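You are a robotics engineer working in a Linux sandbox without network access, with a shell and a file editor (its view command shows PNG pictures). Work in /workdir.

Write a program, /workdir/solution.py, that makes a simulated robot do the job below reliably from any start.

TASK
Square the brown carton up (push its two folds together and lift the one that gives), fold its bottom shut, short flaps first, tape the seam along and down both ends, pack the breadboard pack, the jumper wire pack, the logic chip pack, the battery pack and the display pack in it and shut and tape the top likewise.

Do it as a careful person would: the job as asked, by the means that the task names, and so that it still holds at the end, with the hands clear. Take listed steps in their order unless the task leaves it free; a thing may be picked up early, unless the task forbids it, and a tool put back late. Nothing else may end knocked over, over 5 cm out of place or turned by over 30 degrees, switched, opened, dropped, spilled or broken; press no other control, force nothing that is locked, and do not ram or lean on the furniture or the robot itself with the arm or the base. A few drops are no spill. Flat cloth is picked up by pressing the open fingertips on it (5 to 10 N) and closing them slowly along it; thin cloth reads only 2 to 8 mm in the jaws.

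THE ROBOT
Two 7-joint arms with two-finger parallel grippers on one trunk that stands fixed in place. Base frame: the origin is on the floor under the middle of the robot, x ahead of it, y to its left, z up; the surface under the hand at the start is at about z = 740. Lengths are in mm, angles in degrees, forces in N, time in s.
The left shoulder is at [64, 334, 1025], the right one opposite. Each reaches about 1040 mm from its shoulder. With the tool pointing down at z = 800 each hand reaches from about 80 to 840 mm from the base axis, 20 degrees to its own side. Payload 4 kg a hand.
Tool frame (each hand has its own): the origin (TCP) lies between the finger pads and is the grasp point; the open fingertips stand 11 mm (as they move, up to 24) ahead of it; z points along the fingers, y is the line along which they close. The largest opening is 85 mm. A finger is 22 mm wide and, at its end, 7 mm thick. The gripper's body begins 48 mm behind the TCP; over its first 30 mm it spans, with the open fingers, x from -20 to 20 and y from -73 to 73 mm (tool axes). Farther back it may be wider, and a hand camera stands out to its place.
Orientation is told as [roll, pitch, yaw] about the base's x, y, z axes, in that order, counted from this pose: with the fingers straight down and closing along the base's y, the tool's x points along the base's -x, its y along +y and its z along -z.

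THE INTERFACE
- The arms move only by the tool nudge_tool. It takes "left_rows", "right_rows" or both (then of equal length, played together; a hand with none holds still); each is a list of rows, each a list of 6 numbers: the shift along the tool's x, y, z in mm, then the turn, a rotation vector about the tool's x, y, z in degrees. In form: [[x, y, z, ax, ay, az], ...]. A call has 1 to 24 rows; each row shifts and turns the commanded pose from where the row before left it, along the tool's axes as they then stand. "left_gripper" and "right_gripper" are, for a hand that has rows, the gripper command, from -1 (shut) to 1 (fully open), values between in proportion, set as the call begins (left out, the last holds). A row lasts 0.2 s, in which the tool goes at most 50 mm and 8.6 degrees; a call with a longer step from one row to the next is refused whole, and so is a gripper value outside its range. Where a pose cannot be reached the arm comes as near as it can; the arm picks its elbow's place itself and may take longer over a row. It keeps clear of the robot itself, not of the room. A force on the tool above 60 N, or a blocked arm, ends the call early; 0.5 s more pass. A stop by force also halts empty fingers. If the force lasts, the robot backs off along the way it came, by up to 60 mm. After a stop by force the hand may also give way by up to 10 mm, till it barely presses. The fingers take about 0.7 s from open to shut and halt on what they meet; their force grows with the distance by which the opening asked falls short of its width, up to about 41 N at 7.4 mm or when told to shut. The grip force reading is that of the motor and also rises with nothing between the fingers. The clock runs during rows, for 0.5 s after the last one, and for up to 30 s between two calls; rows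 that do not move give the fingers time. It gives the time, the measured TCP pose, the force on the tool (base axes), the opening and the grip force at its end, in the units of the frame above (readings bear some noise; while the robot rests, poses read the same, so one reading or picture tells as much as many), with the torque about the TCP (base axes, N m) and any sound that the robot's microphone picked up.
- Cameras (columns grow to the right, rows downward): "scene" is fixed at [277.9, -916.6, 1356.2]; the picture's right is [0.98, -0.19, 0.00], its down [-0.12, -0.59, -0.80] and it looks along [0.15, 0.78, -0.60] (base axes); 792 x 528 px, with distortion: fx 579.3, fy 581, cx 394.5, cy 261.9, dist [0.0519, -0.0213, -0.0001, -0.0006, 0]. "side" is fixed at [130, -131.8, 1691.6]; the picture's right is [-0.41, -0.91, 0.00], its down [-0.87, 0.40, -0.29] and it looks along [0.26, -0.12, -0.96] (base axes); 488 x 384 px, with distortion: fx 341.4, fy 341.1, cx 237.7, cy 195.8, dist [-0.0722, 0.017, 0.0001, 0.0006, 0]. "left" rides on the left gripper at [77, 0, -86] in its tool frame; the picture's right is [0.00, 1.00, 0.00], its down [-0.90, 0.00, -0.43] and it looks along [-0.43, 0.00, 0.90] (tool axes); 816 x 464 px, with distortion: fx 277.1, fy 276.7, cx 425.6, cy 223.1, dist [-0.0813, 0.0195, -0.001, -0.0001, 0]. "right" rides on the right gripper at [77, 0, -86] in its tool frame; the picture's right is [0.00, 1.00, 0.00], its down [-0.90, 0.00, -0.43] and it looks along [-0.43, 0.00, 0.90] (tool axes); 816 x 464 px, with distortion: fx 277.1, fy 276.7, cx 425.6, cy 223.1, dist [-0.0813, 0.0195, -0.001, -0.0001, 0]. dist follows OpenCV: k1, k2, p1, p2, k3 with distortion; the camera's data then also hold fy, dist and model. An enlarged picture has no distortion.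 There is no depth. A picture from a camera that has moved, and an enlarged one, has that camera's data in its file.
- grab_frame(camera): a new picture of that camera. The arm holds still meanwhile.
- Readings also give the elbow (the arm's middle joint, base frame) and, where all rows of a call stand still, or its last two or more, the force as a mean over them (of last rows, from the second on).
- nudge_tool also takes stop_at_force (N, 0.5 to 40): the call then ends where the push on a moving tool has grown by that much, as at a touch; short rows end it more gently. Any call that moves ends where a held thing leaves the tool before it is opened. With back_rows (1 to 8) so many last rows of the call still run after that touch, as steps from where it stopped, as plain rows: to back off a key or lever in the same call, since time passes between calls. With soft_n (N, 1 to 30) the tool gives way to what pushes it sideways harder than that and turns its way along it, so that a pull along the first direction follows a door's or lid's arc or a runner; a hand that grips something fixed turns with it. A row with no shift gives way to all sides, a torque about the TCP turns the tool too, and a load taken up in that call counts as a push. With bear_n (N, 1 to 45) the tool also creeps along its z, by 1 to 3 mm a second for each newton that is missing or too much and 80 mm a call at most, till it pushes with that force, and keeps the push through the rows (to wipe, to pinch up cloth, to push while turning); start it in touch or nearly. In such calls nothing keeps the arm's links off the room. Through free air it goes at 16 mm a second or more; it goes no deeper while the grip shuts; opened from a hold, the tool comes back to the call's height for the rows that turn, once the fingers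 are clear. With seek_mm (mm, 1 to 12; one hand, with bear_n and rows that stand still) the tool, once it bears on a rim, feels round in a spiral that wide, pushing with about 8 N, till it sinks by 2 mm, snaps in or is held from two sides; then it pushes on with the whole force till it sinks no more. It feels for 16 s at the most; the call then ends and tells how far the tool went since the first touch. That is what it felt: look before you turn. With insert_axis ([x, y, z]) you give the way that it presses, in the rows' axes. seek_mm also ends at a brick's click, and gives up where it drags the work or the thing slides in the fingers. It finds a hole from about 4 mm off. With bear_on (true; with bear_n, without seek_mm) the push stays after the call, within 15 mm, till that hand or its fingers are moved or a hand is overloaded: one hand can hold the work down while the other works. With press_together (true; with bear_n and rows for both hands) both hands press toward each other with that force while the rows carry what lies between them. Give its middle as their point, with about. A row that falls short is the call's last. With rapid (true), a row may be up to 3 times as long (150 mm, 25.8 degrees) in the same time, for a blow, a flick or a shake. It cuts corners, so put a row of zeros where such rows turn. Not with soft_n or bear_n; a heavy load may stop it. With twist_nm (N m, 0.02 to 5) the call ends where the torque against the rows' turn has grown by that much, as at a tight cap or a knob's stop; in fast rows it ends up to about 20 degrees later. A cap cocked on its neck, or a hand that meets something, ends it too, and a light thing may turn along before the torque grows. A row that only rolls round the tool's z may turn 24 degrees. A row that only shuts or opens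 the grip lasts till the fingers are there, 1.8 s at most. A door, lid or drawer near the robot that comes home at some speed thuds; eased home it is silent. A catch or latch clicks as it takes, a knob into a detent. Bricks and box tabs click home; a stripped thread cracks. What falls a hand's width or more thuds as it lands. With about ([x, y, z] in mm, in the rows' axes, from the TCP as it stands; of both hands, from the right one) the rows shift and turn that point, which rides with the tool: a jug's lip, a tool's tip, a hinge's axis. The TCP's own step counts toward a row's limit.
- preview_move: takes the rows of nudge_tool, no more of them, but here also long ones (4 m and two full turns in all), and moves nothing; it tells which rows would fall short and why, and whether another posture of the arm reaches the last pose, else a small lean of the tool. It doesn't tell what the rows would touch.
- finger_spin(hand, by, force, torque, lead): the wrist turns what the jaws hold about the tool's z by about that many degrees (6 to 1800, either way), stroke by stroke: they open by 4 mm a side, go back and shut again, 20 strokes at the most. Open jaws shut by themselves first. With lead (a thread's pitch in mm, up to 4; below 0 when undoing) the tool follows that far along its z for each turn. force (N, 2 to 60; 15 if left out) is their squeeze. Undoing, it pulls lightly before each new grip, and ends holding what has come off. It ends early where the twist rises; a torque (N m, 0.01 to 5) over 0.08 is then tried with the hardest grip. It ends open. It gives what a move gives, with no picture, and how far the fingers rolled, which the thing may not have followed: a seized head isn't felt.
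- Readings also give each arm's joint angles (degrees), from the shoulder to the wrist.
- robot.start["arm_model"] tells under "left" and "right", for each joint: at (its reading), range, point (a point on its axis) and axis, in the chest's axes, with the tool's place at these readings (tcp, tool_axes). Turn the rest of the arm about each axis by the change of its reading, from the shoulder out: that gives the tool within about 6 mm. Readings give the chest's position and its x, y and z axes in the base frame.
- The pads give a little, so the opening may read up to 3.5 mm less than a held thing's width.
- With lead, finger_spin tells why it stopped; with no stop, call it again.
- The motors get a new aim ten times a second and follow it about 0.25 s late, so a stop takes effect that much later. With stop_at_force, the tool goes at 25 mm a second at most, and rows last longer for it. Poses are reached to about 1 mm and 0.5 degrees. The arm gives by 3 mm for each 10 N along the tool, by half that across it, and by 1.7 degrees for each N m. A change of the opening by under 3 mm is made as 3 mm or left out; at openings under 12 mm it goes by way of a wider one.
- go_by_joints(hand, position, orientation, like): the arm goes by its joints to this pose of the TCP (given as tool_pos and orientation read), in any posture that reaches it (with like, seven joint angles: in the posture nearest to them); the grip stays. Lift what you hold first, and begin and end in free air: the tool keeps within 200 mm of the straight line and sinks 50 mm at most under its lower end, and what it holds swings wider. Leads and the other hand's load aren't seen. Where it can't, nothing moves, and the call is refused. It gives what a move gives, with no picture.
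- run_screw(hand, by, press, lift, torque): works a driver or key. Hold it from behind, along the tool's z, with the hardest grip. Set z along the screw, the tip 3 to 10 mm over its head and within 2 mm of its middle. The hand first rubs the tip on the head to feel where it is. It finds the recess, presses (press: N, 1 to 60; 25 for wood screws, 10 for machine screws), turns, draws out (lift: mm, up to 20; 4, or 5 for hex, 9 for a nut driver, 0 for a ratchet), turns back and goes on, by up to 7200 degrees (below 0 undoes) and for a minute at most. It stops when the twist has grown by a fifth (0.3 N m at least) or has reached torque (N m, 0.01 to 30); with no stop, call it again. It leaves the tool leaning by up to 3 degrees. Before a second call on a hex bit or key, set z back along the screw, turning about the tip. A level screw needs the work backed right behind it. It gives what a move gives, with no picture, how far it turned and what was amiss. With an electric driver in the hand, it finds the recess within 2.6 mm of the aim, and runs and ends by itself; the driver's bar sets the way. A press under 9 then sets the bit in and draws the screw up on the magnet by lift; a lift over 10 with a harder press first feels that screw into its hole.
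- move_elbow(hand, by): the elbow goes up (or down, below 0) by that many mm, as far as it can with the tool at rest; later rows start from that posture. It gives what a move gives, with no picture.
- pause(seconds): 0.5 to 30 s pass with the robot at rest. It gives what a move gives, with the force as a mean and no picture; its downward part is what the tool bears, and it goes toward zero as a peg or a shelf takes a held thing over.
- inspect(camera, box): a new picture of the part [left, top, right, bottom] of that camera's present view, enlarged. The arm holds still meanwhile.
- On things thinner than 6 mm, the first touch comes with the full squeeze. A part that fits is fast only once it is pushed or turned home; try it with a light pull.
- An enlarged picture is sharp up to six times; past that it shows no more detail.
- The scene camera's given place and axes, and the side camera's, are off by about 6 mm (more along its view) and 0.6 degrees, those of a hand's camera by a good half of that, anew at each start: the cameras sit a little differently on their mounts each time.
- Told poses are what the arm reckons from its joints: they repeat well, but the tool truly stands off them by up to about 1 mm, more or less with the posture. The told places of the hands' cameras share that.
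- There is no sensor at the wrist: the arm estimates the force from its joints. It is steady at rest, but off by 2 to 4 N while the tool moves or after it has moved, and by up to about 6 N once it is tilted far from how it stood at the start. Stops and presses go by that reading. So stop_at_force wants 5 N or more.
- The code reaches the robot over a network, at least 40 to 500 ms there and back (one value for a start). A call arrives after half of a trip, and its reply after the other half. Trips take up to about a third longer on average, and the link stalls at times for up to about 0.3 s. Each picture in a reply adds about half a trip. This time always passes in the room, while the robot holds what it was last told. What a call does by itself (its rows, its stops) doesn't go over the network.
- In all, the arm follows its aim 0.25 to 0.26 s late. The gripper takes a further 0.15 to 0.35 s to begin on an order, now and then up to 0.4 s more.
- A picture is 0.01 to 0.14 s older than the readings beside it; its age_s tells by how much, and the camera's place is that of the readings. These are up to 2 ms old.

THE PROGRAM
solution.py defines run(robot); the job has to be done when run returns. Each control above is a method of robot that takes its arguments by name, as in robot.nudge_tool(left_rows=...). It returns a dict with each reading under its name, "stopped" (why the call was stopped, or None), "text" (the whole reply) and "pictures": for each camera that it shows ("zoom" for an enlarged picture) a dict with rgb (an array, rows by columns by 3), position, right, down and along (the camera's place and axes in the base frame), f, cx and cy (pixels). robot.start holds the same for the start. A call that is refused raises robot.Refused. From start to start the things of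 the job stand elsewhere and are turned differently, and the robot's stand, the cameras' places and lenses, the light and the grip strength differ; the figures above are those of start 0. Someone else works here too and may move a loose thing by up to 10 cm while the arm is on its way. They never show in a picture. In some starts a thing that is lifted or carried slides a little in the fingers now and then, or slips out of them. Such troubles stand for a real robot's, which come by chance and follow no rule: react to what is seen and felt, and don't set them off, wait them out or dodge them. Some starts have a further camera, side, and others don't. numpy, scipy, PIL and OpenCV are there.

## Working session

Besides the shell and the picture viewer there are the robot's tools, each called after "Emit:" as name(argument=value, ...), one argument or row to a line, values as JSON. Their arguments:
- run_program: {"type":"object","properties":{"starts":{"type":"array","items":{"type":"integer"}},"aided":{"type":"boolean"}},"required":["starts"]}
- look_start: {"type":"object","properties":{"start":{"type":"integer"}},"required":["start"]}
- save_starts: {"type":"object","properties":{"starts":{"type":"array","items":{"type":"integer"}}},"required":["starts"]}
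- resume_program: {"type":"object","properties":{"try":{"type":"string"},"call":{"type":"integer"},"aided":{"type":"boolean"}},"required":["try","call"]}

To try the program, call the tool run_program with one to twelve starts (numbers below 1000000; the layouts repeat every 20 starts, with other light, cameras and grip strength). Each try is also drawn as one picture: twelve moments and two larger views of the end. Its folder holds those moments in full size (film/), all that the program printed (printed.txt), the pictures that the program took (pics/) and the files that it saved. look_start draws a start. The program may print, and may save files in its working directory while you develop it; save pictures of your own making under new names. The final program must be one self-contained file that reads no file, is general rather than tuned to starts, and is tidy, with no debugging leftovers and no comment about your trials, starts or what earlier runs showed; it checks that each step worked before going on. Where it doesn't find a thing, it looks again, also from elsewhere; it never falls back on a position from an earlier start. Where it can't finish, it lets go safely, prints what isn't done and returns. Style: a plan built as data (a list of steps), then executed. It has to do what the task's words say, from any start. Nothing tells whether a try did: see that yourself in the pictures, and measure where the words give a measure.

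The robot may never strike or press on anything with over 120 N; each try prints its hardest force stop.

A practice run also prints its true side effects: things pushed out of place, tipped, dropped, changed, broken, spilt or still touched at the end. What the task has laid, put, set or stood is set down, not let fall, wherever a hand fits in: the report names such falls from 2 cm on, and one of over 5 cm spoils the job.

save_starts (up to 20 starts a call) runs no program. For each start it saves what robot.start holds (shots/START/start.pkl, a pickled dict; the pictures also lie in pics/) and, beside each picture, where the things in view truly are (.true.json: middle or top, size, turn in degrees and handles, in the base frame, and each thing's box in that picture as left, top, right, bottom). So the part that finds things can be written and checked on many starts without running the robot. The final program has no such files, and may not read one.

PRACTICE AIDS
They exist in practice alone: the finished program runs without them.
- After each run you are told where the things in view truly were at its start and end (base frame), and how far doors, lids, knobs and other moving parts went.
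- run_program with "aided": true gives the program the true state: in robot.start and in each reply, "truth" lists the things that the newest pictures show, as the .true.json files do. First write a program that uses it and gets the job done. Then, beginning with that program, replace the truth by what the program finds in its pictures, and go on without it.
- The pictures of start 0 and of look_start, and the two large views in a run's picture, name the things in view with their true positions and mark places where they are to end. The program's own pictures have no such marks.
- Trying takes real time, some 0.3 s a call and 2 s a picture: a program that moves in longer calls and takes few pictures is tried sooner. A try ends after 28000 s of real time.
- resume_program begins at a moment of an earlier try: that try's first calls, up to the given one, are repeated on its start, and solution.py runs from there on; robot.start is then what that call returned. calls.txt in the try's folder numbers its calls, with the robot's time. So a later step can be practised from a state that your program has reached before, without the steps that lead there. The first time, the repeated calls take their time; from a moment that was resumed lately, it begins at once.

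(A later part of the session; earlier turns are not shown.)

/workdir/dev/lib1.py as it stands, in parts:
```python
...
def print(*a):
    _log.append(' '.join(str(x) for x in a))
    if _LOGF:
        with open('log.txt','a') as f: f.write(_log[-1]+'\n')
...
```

View /workdir/view/a.png

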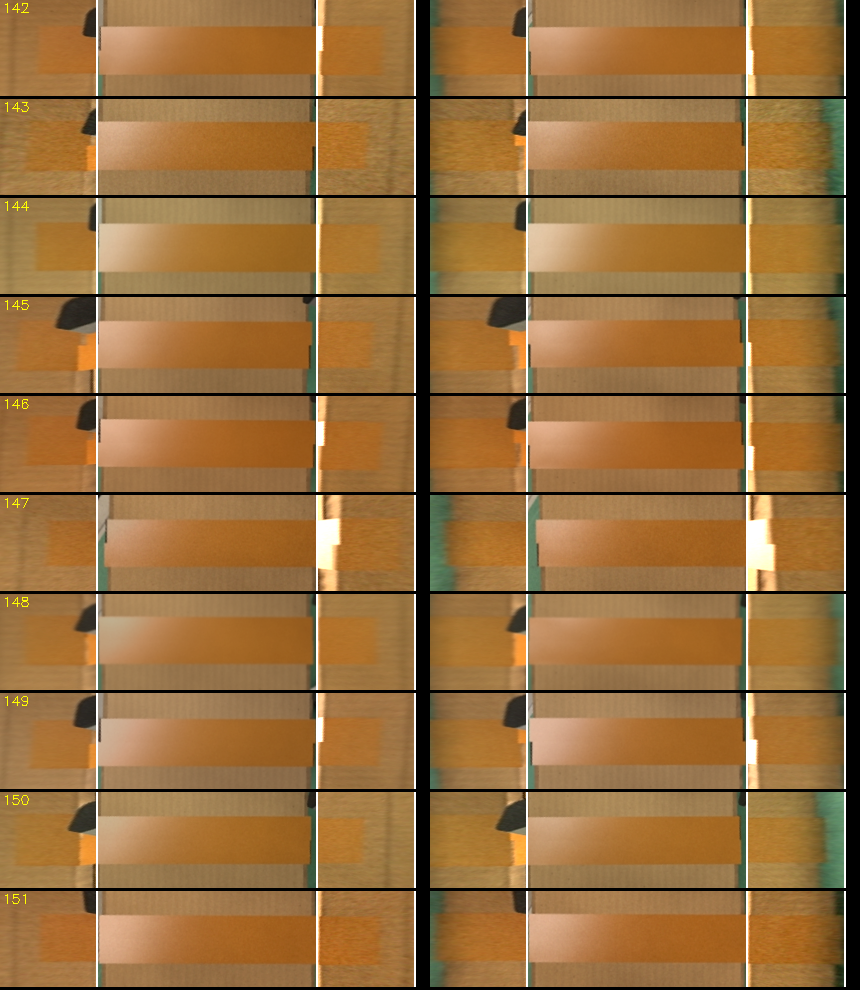

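```bash
cd /workdir; md5sum solution.py dev/final_070.py
```

```text
df52948595da2dc87880aa9746cf0031  solution.py
df52948595da2dc87880aa9746cf0031  dev/final_070.py
```

Emit:
run_program(
  starts=[152,153,154,155,156,157,158,159,160,161],
)

```text
start 152: the program ran to its end; ended at 807 s after 420 calls; force stops 0; side effects: none; picture: runs/071_start152/film.png
truly, at the start (base frame, mm): brown carton middle [438.0, -272.0, 742.0], turned -106.0 degrees; breadboard pack middle [383.0, 68.0, 753.0], turned -83.0 degrees; brown carton inside top [400.0, -261.0, 818.0], turned -106.0 degrees; jumper wire pack middle [384.0, -18.0, 758.0], turned -83.0 degrees; logic chip pack middle [497.0, 84.0, 756.0], turned -83.0 degrees; battery pack middle [486.0, -2.0, 757.0], turned -83.0 degrees; display pack middle [576.0, 9.0, 755.0], turned -83.0 degrees; brown carton back top flap middle [476.0, -440.0, 751.0], turned to 0.0 degrees (shut 90.0, open 0.0); brown carton right top flap middle [463.0, -467.0, 744.0], turned to -0.0 degrees (shut 90.0, open 0.0); red tape gun middle [524.0, -609.0, 769.0], turned -7.0 degrees; black goods tray middle [467.0, 38.0, 746.0], turned -83.0 degrees; brown carton back wall middle [395.0, -416.0, 751.0], turned to 178.0 degrees (shut 90.0, open 0.0); brown carton right wall middle [387.0, -445.0, 744.0], turned to 2.0 degrees (shut 90.0, open 0.0); brown carton front top flap middle [518.0, -296.0, 742.0], turned to 0.0 degrees (shut 90.0, open 0.0); brown carton back bottom flap middle [315.0, -392.0, 751.0], turned to 0.0 degrees (shut 90.0, open 0.0); brown carton right bottom flap middle [310.0, -422.0, 744.0], turned to -0.0 degrees (shut 90.0, open 0.0)
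truly, at the end (base frame, mm): brown carton middle [377.0, -168.0, 787.0], turned 35.0 degrees; breadboard pack middle [451.0, -211.0, 756.0], turned 126.0 degrees; brown carton inside top [421.0, -231.0, 748.0], turned 35.0 degrees; jumper wire pack middle [376.0, -262.0, 761.0], turned -55.0 degrees; logic chip pack middle [378.0, -261.0, 787.0], turned -55.0 degrees; battery pack middle [450.0, -212.0, 778.0], turned 125.0 degrees; display pack middle [449.0, -212.0, 802.0], turned 125.0 degrees; red tape gun middle [524.0, -608.0, 769.0], turned -7.0 degrees; brown resistor module middle [578.0, 243.0, 767.0], turned -90.0 degrees; transistor module middle [578.0, 288.0, 767.0], turned -90.0 degrees; orange resistor module middle [578.0, 198.0, 767.0], turned -90.0 degrees; link module middle [629.0, 243.0, 767.0], turned -90.0 degrees; orange resistor module middle [629.0, 288.0, 767.0], turned -90.0 degrees; link module middle [629.0, 198.0, 767.0], turned -90.0 degrees; orange resistor module middle [680.0, 243.0, 767.0], turned -90.0 degrees; black goods tray middle [467.0, 38.0, 746.0], turned -83.0 degrees
truly, parts that move: brown carton back top flap turns from 90 (shut) to 0 (open) degrees: 0 at the start, -0.8 to 90.3 on the way, 90.2 at the end; brown carton right top flap turns from 90 (shut) to 0 (open) degrees: -0 at the start, -0 to 99.5 on the way, 90 at the end; brown carton back wall turns from 90 (shut) to 0 (open) degrees: 178 at the start, 45.1 to 178 on the way, 90.5 at the end; brown carton right wall turns from 90 (shut) to 0 (open) degrees: 2 at the start, 2 to 134.9 on the way, 89.5 at the end; brown carton front top flap turns from 90 (shut) to 0 (open) degrees: 0 at the start, -2 to 90.3 on the way, 90.3 at the end; brown carton back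 bottom flap turns from 90 (shut) to 0 (open) degrees: 0 at the start, -0.1 to 90.3 on the way, 90 at the end; brown carton right bottom flap turns from 90 (shut) to 0 (open) degrees: -0 at the start, -0 to 124.4 on the way, 89.7 at the end; brown carton left bottom flap turns from 90 (shut) to 0 (open) degrees: 0 at the start, 0 to 122.5 on the way, 89.7 at the end
The carton is packed, and taped at the bottom and at the top.

start 153: the program ran to its end; ended at 771 s after 419 calls; force stops 0; side effects: none; picture: runs/071_start153/film.png
truly, at the start (base frame, mm): brown carton middle [475.0, -192.0, 742.0], turned -86.0 degrees; breadboard pack middle [526.0, 27.0, 753.0], turned 85.0 degrees; brown carton inside top [435.0, -195.0, 818.0], turned -86.0 degrees; jumper wire pack middle [544.0, 110.0, 758.0], turned 85.0 degrees; logic chip pack middle [412.0, 35.0, 756.0], turned 85.0 degrees; battery pack middle [441.0, 117.0, 757.0], turned 85.0 degrees; display pack middle [350.0, 125.0, 755.0], turned 85.0 degrees; brown carton back top flap middle [570.0, -335.0, 751.0], turned to 0.0 degrees (shut 90.0, open 0.0); brown carton back wall middle [486.0, -342.0, 751.0], turned to 178.0 degrees (shut 90.0, open 0.0); brown carton right top flap middle [568.0, -366.0, 744.0], turned to -0.0 degrees (shut 90.0, open 0.0); brown carton right wall middle [488.0, -372.0, 744.0], turned to 2.0 degrees (shut 90.0, open 0.0); red tape gun middle [481.0, -528.0, 769.0], turned 19.0 degrees; brown carton back bottom flap middle [403.0, -348.0, 751.0], turned to 0.0 degrees (shut 90.0, open 0.0); brown carton right bottom flap middle [409.0, -378.0, 744.0], turned to -0.0 degrees (shut 90.0, open 0.0); black goods tray middle [450.0, 74.0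, 746.0], turned 85.0 degrees; brown carton front top flap middle [558.0, -186.0, 742.0], turned to 0.0 degrees (shut 90.0, open 0.0)
truly, at the end (base frame, mm): brown carton middle [372.0, -170.0, 787.0], turned 35.0 degrees; breadboard pack middle [447.0, -212.0, 756.0], turned -54.0 degrees; brown carton inside top [416.0, -233.0, 748.0], turned 35.0 degrees; jumper wire pack middle [371.0, -265.0, 761.0], turned 125.0 degrees; logic chip pack middle [373.0, -264.0, 787.0], turned 125.0 degrees; battery pack middle [447.0, -213.0, 778.0], turned -55.0 degrees; display pack middle [446.0, -212.0, 802.0], turned -54.0 degrees; red tape gun middle [482.0, -526.0, 769.0], turned 19.0 degrees; orange resistor module middle [578.0, 298.0, 767.0], turned -90.0 degrees; brown resistor module middle [578.0, 343.0, 767.0], turned -90.0 degrees; brown carton back wall middle [462.0, -294.0, 787.0], turned to 91.0 degrees (shut 90.0, open 0.0); transistor module middle [578.0, 388.0, 767.0], turned -90.0 degrees; link module middle [629.0, 298.0, 767.0], turned -90.0 degrees; brown carton back top flap middle [440.0, -263.0, 833.0], turned to 90.2 degrees (shut 90.0, open 0.0); brown carton left top flap middle [361.0, -271.0, 829.0], turned to 90.0 degrees (shut 90.0, open 0.0); black goods tray middle [450.0, 74.0, 746.0], turned 85.0 degrees
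truly, parts that move: brown carton back top flap turns from 90 (shut) to 0 (open) degrees: 0 at the start, -1.4 to 90.3 on the way, 90.2 at the end; brown carton back wall turns from 90 (shut) to 0 (open) degrees: 178 at the start, 45.1 to 178 on the way, 91 at the end; brown carton right top flap turns from 90 (shut) to 0 (open) degrees: -0 at the start, -0 to 100.1 on the way, 90 at the end; brown carton right wall turns from 90 (shut) to 0 (open) degrees: 2 at the start, 2 to 91.4 on the way, 89 at the end; brown carton back bottom flap turns from 90 (shut) to 0 (open) degrees: 0 at the start, -0.1 to 90.3 on the way, 90 at the end; brown carton right bottom flap turns from 90 (shut) to 0 (open) degrees: -0 at the start, -0 to 123.9 on the way, 89.7 at the end; brown carton front top flap turns from 90 (shut) to 0 (open) degrees: 0 at the start, -1.6 to 90.3 on the way, 90.3 at the end; brown carton left bottom flap turns from 90 (shut) to 0 (open) degrees: 0 at the start, 0 to 123.3 on the way, 89.7 at the end
The carton is packed, and taped at the bottom and at the top.

start 154: the program ran to its end; ended at 722 s after 394 calls; force stops 0; side effects: none; picture: runs/071_start154/film.png
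truly, at the start (base frame, mm): brown carton middle [446.0, -175.0, 742.0], turned -115.0 degrees; breadboard pack middle [307.0, 185.0, 753.0], turned -84.0 degrees; brown carton inside top [410.0, -159.0, 818.0], turned -115.0 degrees; jumper wire pack middle [306.0, 99.0, 758.0], turned -84.0 degrees; logic chip pack middle [422.0, 198.0, 756.0], turned -84.0 degrees; battery pack middle [408.0, 113.0, 757.0], turned -84.0 degrees; display pack middle [499.0, 122.0, 755.0], turned -84.0 degrees; black goods tray middle [391.0, 153.0, 746.0], turned -84.0 degrees; orange resistor module middle [528.0, 298.0, 767.0], turned -90.0 degrees; brown carton back top flap middle [460.0, -346.0, 751.0], turned to 0.0 degrees (shut 90.0, open 0.0); brown carton back wall middle [383.0, -311.0, 751.0], turned to 178.0 degrees (shut 90.0, open 0.0); brown carton right top flap middle [443.0, -372.0, 744.0], turned to -0.0 degrees (shut 90.0, open 0.0); brown carton front top flap middle [522.0, -210.0, 742.0], turned to 0.0 degrees (shut 90.0, open 0.0); link module middle [579.0, 298.0, 767.0], turned -90.0 degrees; brown carton right wall middle [371.0, -339.0, 744.0], turned to 2.0 degrees (shut 90.0, open 0.0); brown carton left top flap middle [532.0, -181.0, 748.0], turned to 0.0 degrees (shut 90.0, open 0.0)
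truly, at the end (base frame, mm): brown carton middle [333.0, -174.0, 787.0], turned 40.0 degrees; breadboard pack middle [410.0, -211.0, 756.0], turned 130.0 degrees; brown carton inside top [382.0, -234.0, 748.0], turned 40.0 degrees; jumper wire pack middle [343.0, -265.0, 761.0], turned -50.0 degrees; logic chip pack middle [346.0, -265.0, 787.0], turned -50.0 degrees; battery pack middle [409.0, -210.0, 778.0], turned 130.0 degrees; display pack middle [413.0, -211.0, 802.0], turned 130.0 degrees; brown carton right top flap middle [438.0, -189.0, 829.0], turned to 90.0 degrees (shut 90.0, open 0.0); brown carton right wall middle [467.0, -164.0, 787.0], turned to 87.5 degrees (shut 90.0, open 0.0); red tape gun middle [412.0, -559.0, 769.0], turned 5.0 degrees; brown carton front top flap middle [357.0, -204.0, 833.0], turned to 90.3 degrees (shut 90.0, open 0.0); brown carton back top flap middle [411.0, -259.0, 833.0], turned to 90.2 degrees (shut 90.0, open 0.0); carton leaflet middle [737.0, -156.0, 873.0], turned -84.0 degrees; brown carton back wall middle [436.0, -289.0, 787.0], turned to 92.5 degrees (shut 90.0, open 0.0); brown carton front bottom flap middle [357.0, -204.0, 742.0], turned to 90.0 degrees (shut 90.0, open 0.0); brown carton back bottom flap middle [411.0, -259.0, 742.0], turned to 90.0 degrees (shut 90.0, open 0.0)
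truly, parts that move: brown carton back top flap turns from 90 (shut) to 0 (open) degrees: 0 at the start, -1.5 to 90.3 on the way, 90.2 at the end; brown carton back wall turns from 90 (shut) to 0 (open) degrees: 178 at the start, 45.1 to 178 on the way, 92.5 at the end; brown carton right top flap turns from 90 (shut) to 0 (open) degrees: -0 at the start, -0 to 100.4 on the way, 90 at the end; brown carton front top flap turns from 90 (shut) to 0 (open) degrees: 0 at the start, -1.7 to 90.3 on the way, 90.3 at the end; brown carton right wall turns from 90 (shut) to 0 (open) degrees: 2 at the start, 2 to 134.9 on the way, 87.5 at the end; brown carton left top flap turns from 90 (shut) to 0 (open) degrees: 0 at the start, 0 to 100.1 on the way, 90 at the end; brown carton left wall turns from 90 (shut) to 0 (open) degrees: 2 at the start, 2 to 134.9 on the way, 87.5 at the end; brown carton left bottom flap turns from 90 (shut) to 0 (open) degrees: 0 at the start, 0 to 123.6 on the way, 89.7 at the end
The carton is packed, and taped at the bottom and at the top.

start 155: the program ran to its end; ended at 740 s after 417 calls; force stops 0; side effects: none; picture: runs/071_start155/film.png
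truly, at the start (base frame, mm): brown carton middle [471.0, -154.0, 742.0], turned -110.0 degrees; breadboard pack middle [387.0, 160.0, 753.0], turned -95.0 degrees; brown carton inside top [433.0, -141.0, 818.0], turned -110.0 degrees; jumper wire pack middle [370.0, 76.0, 758.0], turned -95.0 degrees; logic chip pack middle [502.0, 152.0, 756.0], turned -95.0 degrees; battery pack middle [473.0, 70.0, 757.0], turned -95.0 degrees; display pack middle [564.0, 63.0, 755.0], turned -95.0 degrees; orange resistor module middle [578.0, 348.0, 767.0], turned -90.0 degrees; black goods tray middle [463.0, 113.0, 746.0], turned -95.0 degrees; link module middle [629.0, 348.0, 767.0], turned -90.0 degrees; brown resistor module middle [578.0, 393.0, 767.0], turned -90.0 degrees; link module middle [629.0, 393.0, 767.0], turned -90.0 degrees; transistor module middle [680.0, 348.0, 767.0], turned -90.0 degrees; transistor module middle [578.0, 438.0, 767.0], turned -90.0 degrees; brown carton back top flap middle [499.0, -323.0, 751.0], turned to 0.0 degrees (shut 90.0, open 0.0); brown carton back wall middle [420.0, -295.0, 751.0], turned to 178.0 degrees (shut 90.0, open 0.0)
truly, at the end (base frame, mm): brown carton middle [372.0, -170.0, 787.0], turned 35.0 degrees; breadboard pack middle [448.0, -213.0, 756.0], turned 125.0 degrees; brown carton inside top [416.0, -233.0, 748.0], turned 35.0 degrees; jumper wire pack middle [376.0, -261.0, 761.0], turned -55.0 degrees; logic chip pack middle [376.0, -261.0, 787.0], turned -55.0 degrees; battery pack middle [448.0, -212.0, 778.0], turned 126.0 degrees; display pack middle [446.0, -210.0, 802.0], turned 126.0 degrees; red tape gun middle [496.0, -510.0, 769.0], turned -18.0 degrees; brown carton back wall middle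 [464.0, -294.0, 787.0], turned to 91.3 degrees (shut 90.0, open 0.0); brown carton back top flap middle [441.0, -263.0, 833.0], turned to 90.2 degrees (shut 90.0, open 0.0); brown carton left top flap middle [361.0, -271.0, 829.0], turned to 90.0 degrees (shut 90.0, open 0.0); brown carton left wall middle [331.0, -294.0, 787.0], turned to 88.7 degrees (shut 90.0, open 0.0); black goods tray middle [463.0, 113.0, 746.0], turned -95.0 degrees; brown carton back bottom flap middle [441.0, -263.0, 742.0], turned to 90.0 degrees (shut 90.0, open 0.0); brown carton left bottom flap middle [361.0, -271.0, 745.0], turned to 89.7 degrees (shut 90.0, open 0.0); brown carton front top flap middle [394.0, -202.0, 833.0], turned to 90.3 degrees (shut 90.0, open 0.0)
truly, parts that move: brown carton back top flap turns from 90 (shut) to 0 (open) degrees: 0 at the start, -1.3 to 90.3 on the way, 90.2 at the end; brown carton back wall turns from 90 (shut) to 0 (open) degrees: 178 at the start, 45.1 to 178 on the way, 91.3 at the end; brown carton left bottom flap turns from 90 (shut) to 0 (open) degrees: 0 at the start, 0 to 123.8 on the way, 89.7 at the end; brown carton left wall turns from 90 (shut) to 0 (open) degrees: 2 at the start, 2 to 134.9 on the way, 88.7 at the end; brown carton front bottom flap turns from 90 (shut) to 0 (open) degrees: 0 at the start, 0 to 90.3 on the way, 90 at the end; brown carton left top flap turns from 90 (shut) to 0 (open) degrees: 0 at the start, 0 to 100.4 on the way, 90 at the end; brown carton front top flap turns from 90 (shut) to 0 (open) degrees: 0 at the start, -1.3 to 90.3 on the way, 90.3 at the end; brown carton back bottom flap turns from 90 (shut) to 0 (open) degrees: 0 at the start, 0 to 90.3 on the way, 90 at the end
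The carton is packed, and taped at the bottom and at the top.

start 156: the program ran to its end; ended at 743 s after 421 calls; force stops 0; side effects: none; picture: runs/071_start156/film.png
truly, at the start (base frame, mm): brown carton middle [435.0, -184.0, 742.0], turned -79.0 degrees; breadboard pack middle [441.0, 38.0, 753.0], turned -1.0 degrees; brown carton inside top [397.0, -192.0, 818.0], turned -79.0 degrees; jumper wire pack middle [526.0, 26.0, 758.0], turned -1.0 degrees; logic chip pack middle [442.0, 153.0, 756.0], turned -1.0 degrees; battery pack middle [525.0, 129.0, 757.0], turned -1.0 degrees; display pack middle [528.0, 220.0, 755.0], turned -1.0 degrees; brown carton back wall middle [464.0, -332.0, 751.0], turned to 178.0 degrees (shut 90.0, open 0.0); black goods tray middle [483.0, 117.0, 746.0], turned -1.0 degrees; brown carton back top flap middle [546.0, -316.0, 751.0], turned to 0.0 degrees (shut 90.0, open 0.0); brown carton back bottom flap middle [381.0, -347.0, 751.0], turned to 0.0 degrees (shut 90.0, open 0.0); brown carton left wall middle [430.0, -155.0, 748.0], turned to 2.0 degrees (shut 90.0, open 0.0); brown carton front top flap middle [518.0, -169.0, 742.0], turned to 0.0 degrees (shut 90.0, open 0.0); brown carton front bottom flap middle [353.0, -200.0, 742.0], turned to 0.0 degrees (shut 90.0, open 0.0); orange resistor module middle [528.0, 298.0, 767.0], turned -90.0 degrees; brown carton left top flap middle [508.0, -140.0, 748.0], turned to 0.0 degrees (shut 90.0, open 0.0)
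truly, at the end (base frame, mm): brown carton middle [331.0, -175.0, 787.0], turned 40.0 degrees; breadboard pack middle [408.0, -210.0, 756.0], turned -50.0 degrees; brown carton inside top [381.0, -234.0, 748.0], turned 40.0 degrees; jumper wire pack middle [341.0, -264.0, 761.0], turned 130.0 degrees; logic chip pack middle [342.0, -264.0, 787.0], turned 130.0 degrees; battery pack middle [408.0, -210.0, 778.0], turned -50.0 degrees; display pack middle [408.0, -209.0, 802.0], turned -49.0 degrees; red tape gun middle [433.0, -525.0, 769.0], turned -18.0 degrees; orange resistor module middle [528.0, 298.0, 767.0], turned -90.0 degrees; brown carton left top flap middle [329.0, -277.0, 829.0], turned to 90.0 degrees (shut 90.0, open 0.0); brown carton left wall middle [301.0, -302.0, 787.0], turned to 88.8 degrees (shut 90.0, open 0.0); brown carton back wall middle [433.0, -290.0, 787.0], turned to 91.2 degrees (shut 90.0, open 0.0); brown carton back top flap middle [408.0, -261.0, 833.0], turned to 90.2 degrees (shut 90.0, open 0.0); brown resistor module middle [528.0, 343.0, 767.0], turned -90.0 degrees; transistor module middle [528.0, 388.0, 767.0], turned -90.0 degrees; link module middle [579.0, 298.0, 767.0], turned -90.0 degrees
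truly, parts that move: brown carton back wall turns from 90 (shut) to 0 (open) degrees: 178 at the start, 45 to 178 on the way, 91.2 at the end; brown carton back top flap turns from 90 (shut) to 0 (open) degrees: 0 at the start, -0.3 to 90.3 on the way, 90.2 at the end; brown carton back bottom flap turns from 90 (shut) to 0 (open) degrees: 0 at the start, -0.2 to 90.3 on the way, 90 at the end; brown carton left wall turns from 90 (shut) to 0 (open) degrees: 2 at the start, 2 to 135 on the way, 88.8 at the end; brown carton front top flap turns from 90 (shut) to 0 (open) degrees: 0 at the start, -1.4 to 90.3 on the way, 90.3 at the end; brown carton front bottom flap turns from 90 (shut) to 0 (open) degrees: 0 at the start, 0 to 90.3 on the way, 90 at the end; brown carton left top flap turns from 90 (shut) to 0 (open) degrees: 0 at the start, 0 to 100.8 on the way, 90 at the end; brown carton left bottom flap turns from 90 (shut) to 0 (open) degrees: 0 at the start, 0 to 123.6 on the way, 89.7 at the end
The carton is packed, and taped at the bottom and at the top.

start 157: the program ran to its end; ended at 820 s after 420 calls; force stops 0; side effects: none; picture: runs/071_start157/film.png
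truly, at the start (base frame, mm): brown carton middle [382.0, -163.0, 742.0], turned -77.0 degrees; breadboard pack middle [479.0, 35.0, 753.0], turned 83.0 degrees; brown carton inside top [344.0, -172.0, 818.0], turned -77.0 degrees; jumper wire pack middle [499.0, 118.0, 758.0], turned 83.0 degrees; logic chip pack middle [365.0, 47.0, 756.0], turned 83.0 degrees; battery pack middle [397.0, 128.0, 757.0], turned 83.0 degrees; display pack middle [306.0, 138.0, 755.0], turned 83.0 degrees; black goods tray middle [405.0, 84.0, 746.0], turned 83.0 degrees; brown carton back wall middle [417.0, -309.0, 751.0], turned to 178.0 degrees (shut 90.0, open 0.0); brown carton back top flap middle [498.0, -289.0, 751.0], turned to 0.0 degrees (shut 90.0, open 0.0); orange resistor module middle [528.0, 298.0, 767.0], turned -90.0 degrees; link module middle [579.0, 298.0, 767.0], turned -90.0 degrees; brown carton back bottom flap middle [335.0, -328.0, 751.0], turned to 0.0 degrees (shut 90.0, open 0.0); transistor module middle [630.0, 298.0, 767.0], turned -90.0 degrees; carton leaflet middle [710.0, -141.0, 873.0], turned -79.0 degrees; brown carton left top flap middle [453.0, -115.0, 748.0], turned to 0.0 degrees (shut 90.0, open 0.0)
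truly, at the end (base frame, mm): brown carton middle [330.0, -175.0, 787.0], turned 41.0 degrees; breadboard pack middle [406.0, -212.0, 756.0], turned -49.0 degrees; brown carton inside top [380.0, -233.0, 748.0], turned 41.0 degrees; jumper wire pack middle [340.0, -269.0, 761.0], turned 131.0 degrees; logic chip pack middle [342.0, -268.0, 787.0], turned 131.0 degrees; battery pack middle [406.0, -211.0, 778.0], turned -49.0 degrees; display pack middle [410.0, -211.0, 802.0], turned -49.0 degrees; red tape gun middle [403.0, -512.0, 769.0], turned 6.0 degrees; orange resistor module middle [528.0, 298.0, 767.0], turned -90.0 degrees; brown carton left top flap middle [329.0, -278.0, 829.0], turned to 90.0 degrees (shut 90.0, open 0.0); brown carton left wall middle [300.0, -303.0, 787.0], turned to 89.6 degrees (shut 90.0, open 0.0); brown resistor module middle [528.0, 343.0, 767.0], turned -90.0 degrees; brown carton back wall middle [431.0, -291.0, 787.0], turned to 90.4 degrees (shut 90.0, open 0.0); brown carton back top flap middle [406.0, -262.0, 833.0], turned to 90.2 degrees (shut 90.0, open 0.0); transistor module middle [528.0, 388.0, 767.0], turned -90.0 degrees; link module middle [579.0, 298.0, 767.0], turned -90.0 degrees
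truly, parts that move: brown carton back wall turns from 90 (shut) to 0 (open) degrees: 178 at the start, 45 to 178 on the way, 90.4 at the end; brown carton back top flap turns from 90 (shut) to 0 (open) degrees: 0 at the start, -1.6 to 90.3 on the way, 90.2 at the end; brown carton back bottom flap turns from 90 (shut) to 0 (open) degrees: 0 at the start, 0 to 90.3 on the way, 90 at the end; brown carton left top flap turns from 90 (shut) to 0 (open) degrees: 0 at the start, 0 to 101.2 on the way, 90 at the end; brown carton left wall turns from 90 (shut) to 0 (open) degrees: 2 at the start, 2 to 135 on the way, 89.6 at the end; brown carton front top flap turns from 90 (shut) to 0 (open) degrees: 0 at the start, -2.1 to 90.3 on the way, 90.3 at the end; brown carton left bottom flap turns from 90 (shut) to 0 (open) degrees: 0 at the start, 0 to 124.7 on the way, 89.7 at the end; brown carton front bottom flap turns from 90 (shut) to 0 (open) degrees: 0 at the start, 0 to 90.3 on the way, 90 at the end
The carton is packed, and taped at the bottom and at the top.

start 158: the program ran to its end; ended at 775 s after 424 calls; force stops 0; side effects: none; picture: runs/071_start158/film.png
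truly, at the start (base frame, mm): brown carton middle [389.0, -199.0, 742.0], turned -86.0 degrees; breadboard pack middle [348.0, 154.0, 753.0], turned -96.0 degrees; brown carton inside top [349.0, -202.0, 818.0], turned -86.0 degrees; jumper wire pack middle [329.0, 71.0, 758.0], turned -96.0 degrees; logic chip pack middle [462.0, 144.0, 756.0], turned -96.0 degrees; battery pack middle [432.0, 63.0, 757.0], turned -96.0 degrees; display pack middle [522.0, 54.0, 755.0], turned -96.0 degrees; brown carton back top flap middle [483.0, -343.0, 751.0], turned to 0.0 degrees (shut 90.0, open 0.0); brown carton back wall middle [399.0, -349.0, 751.0], turned to 178.0 degrees (shut 90.0, open 0.0); red tape gun middle [412.0, -552.0, 769.0], turned 21.0 degrees; brown carton back bottom flap middle [316.0, -355.0, 751.0], turned to 0.0 degrees (shut 90.0, open 0.0); black goods tray middle [423.0, 106.0, 746.0], turned -96.0 degrees; orange resistor module middle [528.0, 298.0, 767.0], turned -90.0 degrees; brown carton front top flap middle [472.0, -193.0, 742.0], turned to 0.0 degrees (shut 90.0, open 0.0); brown carton left top flap middle [466.0, -163.0, 748.0], turned to 0.0 degrees (shut 90.0, open 0.0); link module middle [579.0, 298.0, 767.0], turned -90.0 degrees
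truly, at the end (base frame, mm): brown carton middle [332.0, -174.0, 787.0], turned 40.0 degrees; breadboard pack middle [408.0, -210.0, 756.0], turned 131.0 degrees; brown carton inside top [382.0, -233.0, 748.0], turned 40.0 degrees; jumper wire pack middle [342.0, -266.0, 761.0], turned -49.0 degrees; logic chip pack middle [343.0, -264.0, 787.0], turned -50.0 degrees; battery pack middle [407.0, -210.0, 778.0], turned 130.0 degrees; display pack middle [410.0, -208.0, 802.0], turned 130.0 degrees; red tape gun middle [411.0, -552.0, 769.0], turned 21.0 degrees; orange resistor module middle [528.0, 298.0, 767.0], turned -90.0 degrees; brown resistor module middle [528.0, 343.0, 767.0], turned -90.0 degrees; black goods tray middle [423.0, 106.0, 746.0], turned -96.0 degrees; transistor module middle [528.0, 388.0, 767.0], turned -90.0 degrees; link module middle [579.0, 343.0, 767.0], turned -90.0 degrees; brown carton left wall middle [301.0, -301.0, 787.0], turned to 88.8 degrees (shut 90.0, open 0.0); brown carton left top flap middle [330.0, -276.0, 829.0], turned to 90.0 degrees (shut 90.0, open 0.0); brown carton back wall middle [433.0, -290.0, 787.0], turned to 91.2 degrees (shut 90.0, open 0.0)
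truly, parts that move: brown carton back top flap turns from 90 (shut) to 0 (open) degrees: 0 at the start, -1.4 to 90.3 on the way, 90.2 at the end; brown carton back wall turns from 90 (shut) to 0 (open) degrees: 178 at the start, 45.2 to 178 on the way, 91.2 at the end; brown carton back bottom flap turns from 90 (shut) to 0 (open) degrees: 0 at the start, 0 to 90.3 on the way, 90 at the end; brown carton front top flap turns from 90 (shut) to 0 (open) degrees: 0 at the start, -1.9 to 90.3 on the way, 90.3 at the end; brown carton left top flap turns from 90 (shut) to 0 (open) degrees: 0 at the start, 0 to 100.9 on the way, 90 at the end; brown carton left wall turns from 90 (shut) to 0 (open) degrees: 2 at the start, 2 to 134.8 on the way, 88.8 at the end; brown carton left bottom flap turns from 90 (shut) to 0 (open) degrees: 0 at the start, 0 to 122.6 on the way, 89.7 at the end; brown carton front bottom flap turns from 90 (shut) to 0 (open) degrees: 0 at the start, 0 to 90.3 on the way, 90 at the end
The carton is packed, and taped at the bottom and at the top.

start 159: the program ran to its end; ended at 932 s after 424 calls; force stops 0; side effects: none; picture: runs/071_start159/film.png
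truly, at the start (base frame, mm): brown carton middle [480.0, -233.0, 742.0], turned -113.0 degrees; breadboard pack middle [434.0, 190.0, 753.0], turned -179.0 degrees; brown carton inside top [444.0, -217.0, 818.0], turned -113.0 degrees; jumper wire pack middle [349.0, 198.0, 758.0], turned -179.0 degrees; logic chip pack middle [439.0, 75.0, 756.0], turned -179.0 degrees; battery pack middle [354.0, 95.0, 757.0], turned -179.0 degrees; display pack middle [357.0, 4.0, 755.0], turned -179.0 degrees; brown carton left wall middle [492.0, -206.0, 748.0], turned to 2.0 degrees (shut 90.0, open 0.0); brown carton left top flap middle [566.0, -237.0, 748.0], turned to 0.0 degrees (shut 90.0, open 0.0); brown carton front top flap middle [557.0, -266.0, 742.0], turned to 0.0 degrees (shut 90.0, open 0.0); brown carton left bottom flap middle [419.0, -174.0, 748.0], turned to 0.0 degrees (shut 90.0, open 0.0); brown carton front bottom flap middle [403.0, -200.0, 742.0], turned to 0.0 degrees (shut 90.0, open 0.0); brown carton back wall middle [421.0, -371.0, 751.0], turned to 178.0 degrees (shut 90.0, open 0.0); brown carton back top flap middle [498.0, -404.0, 751.0], turned to 0.0 degrees (shut 90.0, open 0.0); brown carton back bottom flap middle [344.0, -337.0, 751.0], turned to 0.0 degrees (shut 90.0, open 0.0); brown carton right wall middle [409.0, -399.0, 744.0], turned to 2.0 degrees (shut 90.0, open 0.0)
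truly, at the end (base frame, mm): brown carton middle [332.0, -175.0, 787.0], turned 40.0 degrees; breadboard pack middle [409.0, -209.0, 756.0], turned 130.0 degrees; brown carton inside top [381.0, -234.0, 748.0], turned 40.0 degrees; jumper wire pack middle [343.0, -265.0, 761.0], turned -50.0 degrees; logic chip pack middle [343.0, -266.0, 787.0], turned -50.0 degrees; battery pack middle [412.0, -209.0, 778.0], turned 131.0 degrees; display pack middle [410.0, -209.0, 802.0], turned -50.0 degrees; red tape gun middle [409.0, -594.0, 769.0], turned -9.0 degrees; orange resistor module middle [528.0, 248.0, 767.0], turned -90.0 degrees; brown resistor module middle [528.0, 293.0, 767.0], turned -90.0 degrees; transistor module middle [528.0, 338.0, 767.0], turned -90.0 degrees; black goods tray middle [396.0, 109.0, 746.0], turned -179.0 degrees; link module middle [579.0, 248.0, 767.0], turned -90.0 degrees; link module middle [579.0, 293.0, 767.0], turned -90.0 degrees; orange resistor module middle [579.0, 338.0, 767.0], turned -90.0 degrees; transistor module middle [630.0, 248.0, 767.0], turned -90.0 degrees
truly, parts that move: brown carton left wall turns from 90 (shut) to 0 (open) degrees: 2 at the start, 2 to 134.9 on the way, 88.7 at the end; brown carton left top flap turns from 90 (shut) to 0 (open) degrees: 0 at the start, 0 to 101 on the way, 90 at the end; brown carton front top flap turns from 90 (shut) to 0 (open) degrees: 0 at the start, -1.9 to 90.3 on the way, 90.3 at the end; brown carton left bottom flap turns from 90 (shut) to 0 (open) degrees: 0 at the start, 0 to 121 on the way, 89.7 at the end; brown carton front bottom flap turns from 90 (shut) to 0 (open) degrees: 0 at the start, 0 to 90.3 on the way, 90 at the end; brown carton back wall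 turns from 90 (shut) to 0 (open) degrees: 178 at the start, 45.1 to 178 on the way, 91.3 at the end; brown carton back top flap turns from 90 (shut) to 0 (open) degrees: 0 at the start, -1.5 to 90.3 on the way, 90.2 at the end; brown carton back bottom flap turns from 90 (shut) to 0 (open) degrees: 0 at the start, -0.1 to 90.3 on the way, 90 at the end
The carton is packed, and taped at the bottom and at the top.

start 160: the program ran to its end; ended at 799 s after 434 calls; force stops 0; side effects: none; picture: runs/071_start160/film.png
truly, at the start (base frame, mm): brown carton middle [425.0, -276.0, 742.0], turned -89.0 degrees; breadboard pack middle [325.0, 36.0, 753.0], turned -102.0 degrees; brown carton inside top [386.0, -277.0, 818.0], turned -89.0 degrees; jumper wire pack middle [297.0, -45.0, 758.0], turned -102.0 degrees; logic chip pack middle [438.0, 14.0, 756.0], turned -102.0 degrees; battery pack middle [399.0, -64.0, 757.0], turned -102.0 degrees; display pack middle [488.0, -82.0, 755.0], turned -102.0 degrees; red tape gun middle [427.0, -593.0, 769.0], turned -4.0 degrees; black goods tray middle [395.0, -20.0, 746.0], turned -102.0 degrees; brown carton back top flap middle [512.0, -425.0, 751.0], turned to 0.0 degrees (shut 90.0, open 0.0); brown carton back wall middle [428.0, -426.0, 751.0], turned to 178.0 degrees (shut 90.0, open 0.0); brown carton right bottom flap middle [348.0, -458.0, 744.0], turned to -0.0 degrees (shut 90.0, open 0.0); brown carton back bottom flap middle [344.0, -428.0, 751.0], turned to 0.0 degrees (shut 90.0, open 0.0); orange resistor module middle [528.0, 198.0, 767.0], turned -90.0 degrees; brown carton left bottom flap middle [345.0, -248.0, 748.0], turned to 0.0 degrees (shut 90.0, open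 0.0); brown carton left wall middle [425.0, -246.0, 748.0], turned to 2.0 degrees (shut 90.0, open 0.0)
truly, at the end (base frame, mm): brown carton middle [338.0, -203.0, 787.0], turned 35.0 degrees; breadboard pack middle [414.0, -245.0, 756.0], turned 125.0 degrees; brown carton inside top [382.0, -266.0, 748.0], turned 35.0 degrees; jumper wire pack middle [340.0, -294.0, 761.0], turned 124.0 degrees; logic chip pack middle [341.0, -293.0, 787.0], turned -56.0 degrees; battery pack middle [411.0, -245.0, 778.0], turned 125.0 degrees; display pack middle [411.0, -245.0, 802.0], turned 125.0 degrees; red tape gun middle [427.0, -593.0, 769.0], turned -4.0 degrees; brown resistor module middle [528.0, 243.0, 767.0], turned -90.0 degrees; orange resistor module middle [528.0, 198.0, 767.0], turned -90.0 degrees; link module middle [579.0, 243.0, 767.0], turned -90.0 degrees; link module middle [579.0, 198.0, 767.0], turned -90.0 degrees; brown carton back wall middle [428.0, -327.0, 787.0], turned to 91.0 degrees (shut 90.0, open 0.0); brown carton left top flap middle [326.0, -304.0, 829.0], turned to 90.0 degrees (shut 90.0, open 0.0); brown carton back top flap middle [406.0, -296.0, 833.0], turned to 90.2 degrees (shut 90.0, open 0.0); brown carton left wall middle [295.0, -326.0, 787.0], turned to 89.0 degrees (shut 90.0, open 0.0)
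truly, parts that move: brown carton back top flap turns from 90 (shut) to 0 (open) degrees: 0 at the start, -1.4 to 90.3 on the way, 90.2 at the end; brown carton back wall turns from 90 (shut) to 0 (open) degrees: 178 at the start, 45.1 to 178 on the way, 91 at the end; brown carton right bottom flap turns from 90 (shut) to 0 (open) degrees: -0 at the start, -0 to 123.6 on the way, 89.7 at the end; brown carton back bottom flap turns from 90 (shut) to 0 (open) degrees: 0 at the start, 0 to 90.3 on the way, 90 at the end; brown carton left bottom flap turns from 90 (shut) to 0 (open) degrees: 0 at the start, 0 to 122.6 on the way, 89.7 at the end; brown carton left wall turns from 90 (shut) to 0 (open) degrees: 2 at the start, 2 to 134.9 on the way, 89 at the end; brown carton left top flap turns from 90 (shut) to 0 (open) degrees: 0 at the start, 0 to 100.3 on the way, 90 at the end; brown carton front bottom flap turns from 90 (shut) to 0 (open) degrees: 0 at the start, 0 to 90.3 on the way, 90 at the end
Could not pack the jumper wire pack: the left hand lost what it held.
The carton is packed, and taped at the bottom and at the top.

start 161: the program ran to its end; ended at 747 s after 381 calls; force stops 0; side effects: none; picture: runs/071_start161/film.png
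truly, at the start (base frame, mm): brown carton middle [486.0, -226.0, 742.0], turned -90.0 degrees; breadboard pack middle [363.0, 66.0, 753.0], turned -80.0 degrees; brown carton inside top [446.0, -226.0, 818.0], turned -90.0 degrees; jumper wire pack middle [368.0, -19.0, 758.0], turned -80.0 degrees; logic chip pack middle [477.0, 87.0, 756.0], turned -80.0 degrees; battery pack middle [469.0, 1.0, 757.0], turned -80.0 degrees; display pack middle [558.0, 16.0, 755.0], turned -80.0 degrees; red tape gun middle [456.0, -591.0, 769.0], turned -1.0 degrees; brown carton right top flap middle [565.0, -407.0, 744.0], turned to -0.0 degrees (shut 90.0, open 0.0); brown carton right wall middle [485.0, -407.0, 744.0], turned to 2.0 degrees (shut 90.0, open 0.0); brown carton back top flap middle [569.0, -376.0, 751.0], turned to 0.0 degrees (shut 90.0, open 0.0); brown carton back wall middle [486.0, -376.0, 751.0], turned to 178.0 degrees (shut 90.0, open 0.0); brown carton right bottom flap middle [406.0, -406.0, 744.0], turned to -0.0 degrees (shut 90.0, open 0.0); brown carton back bottom flap middle [402.0, -376.0, 751.0], turned to 0.0 degrees (shut 90.0, open 0.0); black goods tray middle [449.0, 40.0, 746.0], turned -80.0 degrees; orange resistor module middle [578.0, 248.0, 767.0], turned -90.0 degrees
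truly, at the end (base frame, mm): brown carton middle [375.0, -172.0, 787.0], turned 35.0 degrees; breadboard pack middle [451.0, -216.0, 756.0], turned 125.0 degrees; brown carton inside top [419.0, -234.0, 748.0], turned 35.0 degrees; jumper wire pack middle [376.0, -265.0, 761.0], turned -55.0 degrees; logic chip pack middle [376.0, -265.0, 787.0], turned -55.0 degrees; battery pack middle [449.0, -214.0, 778.0], turned 125.0 degrees; display pack middle [449.0, -214.0, 802.0], turned 125.0 degrees; brown carton right top flap middle [477.0, -195.0, 829.0], turned to 90.0 degrees (shut 90.0, open 0.0); brown carton right wall middle [508.0, -172.0, 787.0], turned to 88.8 degrees (shut 90.0, open 0.0); red tape gun middle [458.0, -590.0, 769.0], turned -1.0 degrees; brown carton front top flap middle [397.0, -203.0, 833.0], turned to 90.3 degrees (shut 90.0, open 0.0); brown carton back top flap middle [444.0, -264.0, 833.0], turned to 90.2 degrees (shut 90.0, open 0.0); carton leaflet middle [794.0, -114.0, 873.0], turned -84.0 degrees; black goods tray middle [449.0, 40.0, 746.0], turned -80.0 degrees; brown carton back wall middle [466.0, -296.0, 787.0], turned to 91.2 degrees (shut 90.0, open 0.0); brown carton front bottom flap middle [397.0, -203.0, 742.0], turned to 90.0 degrees (shut 90.0, open 0.0)
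truly, parts that move: brown carton right top flap turns from 90 (shut) to 0 (open) degrees: -0 at the start, -0 to 100.5 on the way, 90 at the end; brown carton right wall turns from 90 (shut) to 0 (open) degrees: 2 at the start, 2 to 134.9 on the way, 88.8 at the end; brown carton back top flap turns from 90 (shut) to 0 (open) degrees: 0 at the start, -2.3 to 90.3 on the way, 90.2 at the end; brown carton back wall turns from 90 (shut) to 0 (open) degrees: 178 at the start, 45.1 to 178 on the way, 91.2 at the end; brown carton right bottom flap turns from 90 (shut) to 0 (open) degrees: -0 at the start, -0 to 123.5 on the way, 89.7 at the end; brown carton back bottom flap turns from 90 (shut) to 0 (open) degrees: 0 at the start, -0.1 to 90.3 on the way, 90 at the end; brown carton left bottom flap turns from 90 (shut) to 0 (open) degrees: 0 at the start, 0 to 121.8 on the way, 89.7 at the end; brown carton left wall turns from 90 (shut) to 0 (open) degrees: 2 at the start, 2 to 134.9 on the way, 88.8 at the end
The carton is packed, and taped at the bottom and at the top.
```

```bash
cd /workdir; ./py dev/v_tapef.py runs/071_*; grep -n -i "stop\|thud\|lost\|left the" runs/071_start160/calls.txt | head; grep -c . runs/071_start160/calls.txt; grep -il "thud" runs/07[01]_*/calls.txt runs/07[01]_*/printed.txt
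```

```text
434
```

View /workdir/view/a.png

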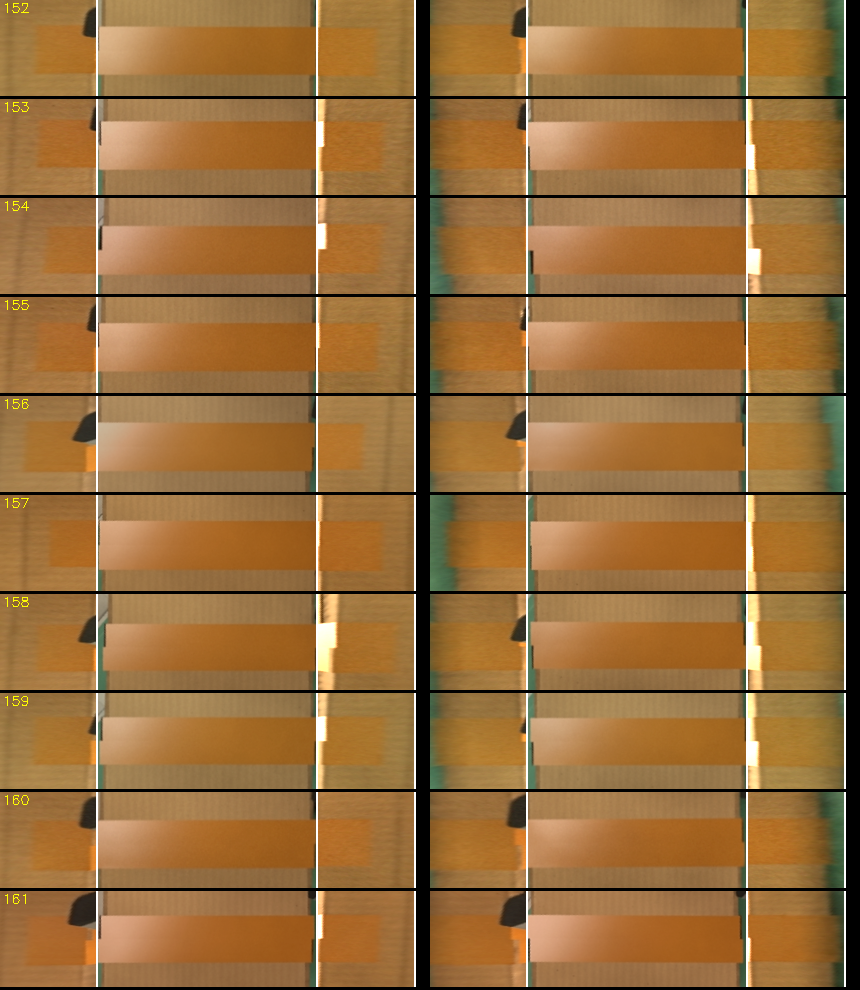

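```bash
cd /workdir && cmp solution.py runs/071_start160/solution.py && cmp solution.py runs/070_start142/solution.py && echo same; grep -n -i -E "\btry [0-9]|trial|layout|earlier|debug|todo|start [0-9]|pickle|imwrite|imread|open\(|truth|\bdev\b" solution.py; echo "-- imports/prints"; grep -n -E "^import|^from|print\(" solution.py; echo "-- unused names"; ./py - <<'EOF'
import ast,re
s=open('/workdir/solution.py').read(); t=ast.parse(s)
names=[n.name for n in ast.walk(t) if isinstance(n,(ast.FunctionDef,ast.ClassDef))]
names+=[x.id for n in t.body if isinstance(n,ast.Assign) for g in n.targets for x in ast.walk(g) if isinstance(x,ast.Name)]
print([n for n in names if len(re.findall(r'\b'+n+r'\b',s))<2 and not n.startswith('__')])
EOF
```

```text
same
562:        def misses(trial):
563:            off = ((view.pixels(outline(trial)[0]) - found) * way).sum(1)
564:            return np.r_[off[seen], (trial - expected) / spread]
797:        def outline(trial):
798:            found = along_edges(corners_at(trial), 20)[0].reshape(-1, 3)[rim]
878:    numbers, share = fit_outline(view, np.ptp(view.smooth, axis=2), lambda trial: at(lying(trial), [points, beyond]),
-- imports/prints
5:import re
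6:from collections import namedtuple
7:from contextlib import suppress
9:import cv2
10:import numpy as np
11:from scipy.optimize import least_squares, minimize
12:from scipy.spatial.transform import Rotation
1468:                print('The %s was set down in the carton, but is not seen to lie level there.' % name)
1801:            print('Could not %s: %s.' % (what, trouble))
1811:            print('Not done: %s.' % '; '.join(rest[0] for rest in steps[number:]))
1813:    print('The carton is packed, and taped at the bottom and at the top.')
-- unused names
['run']
```

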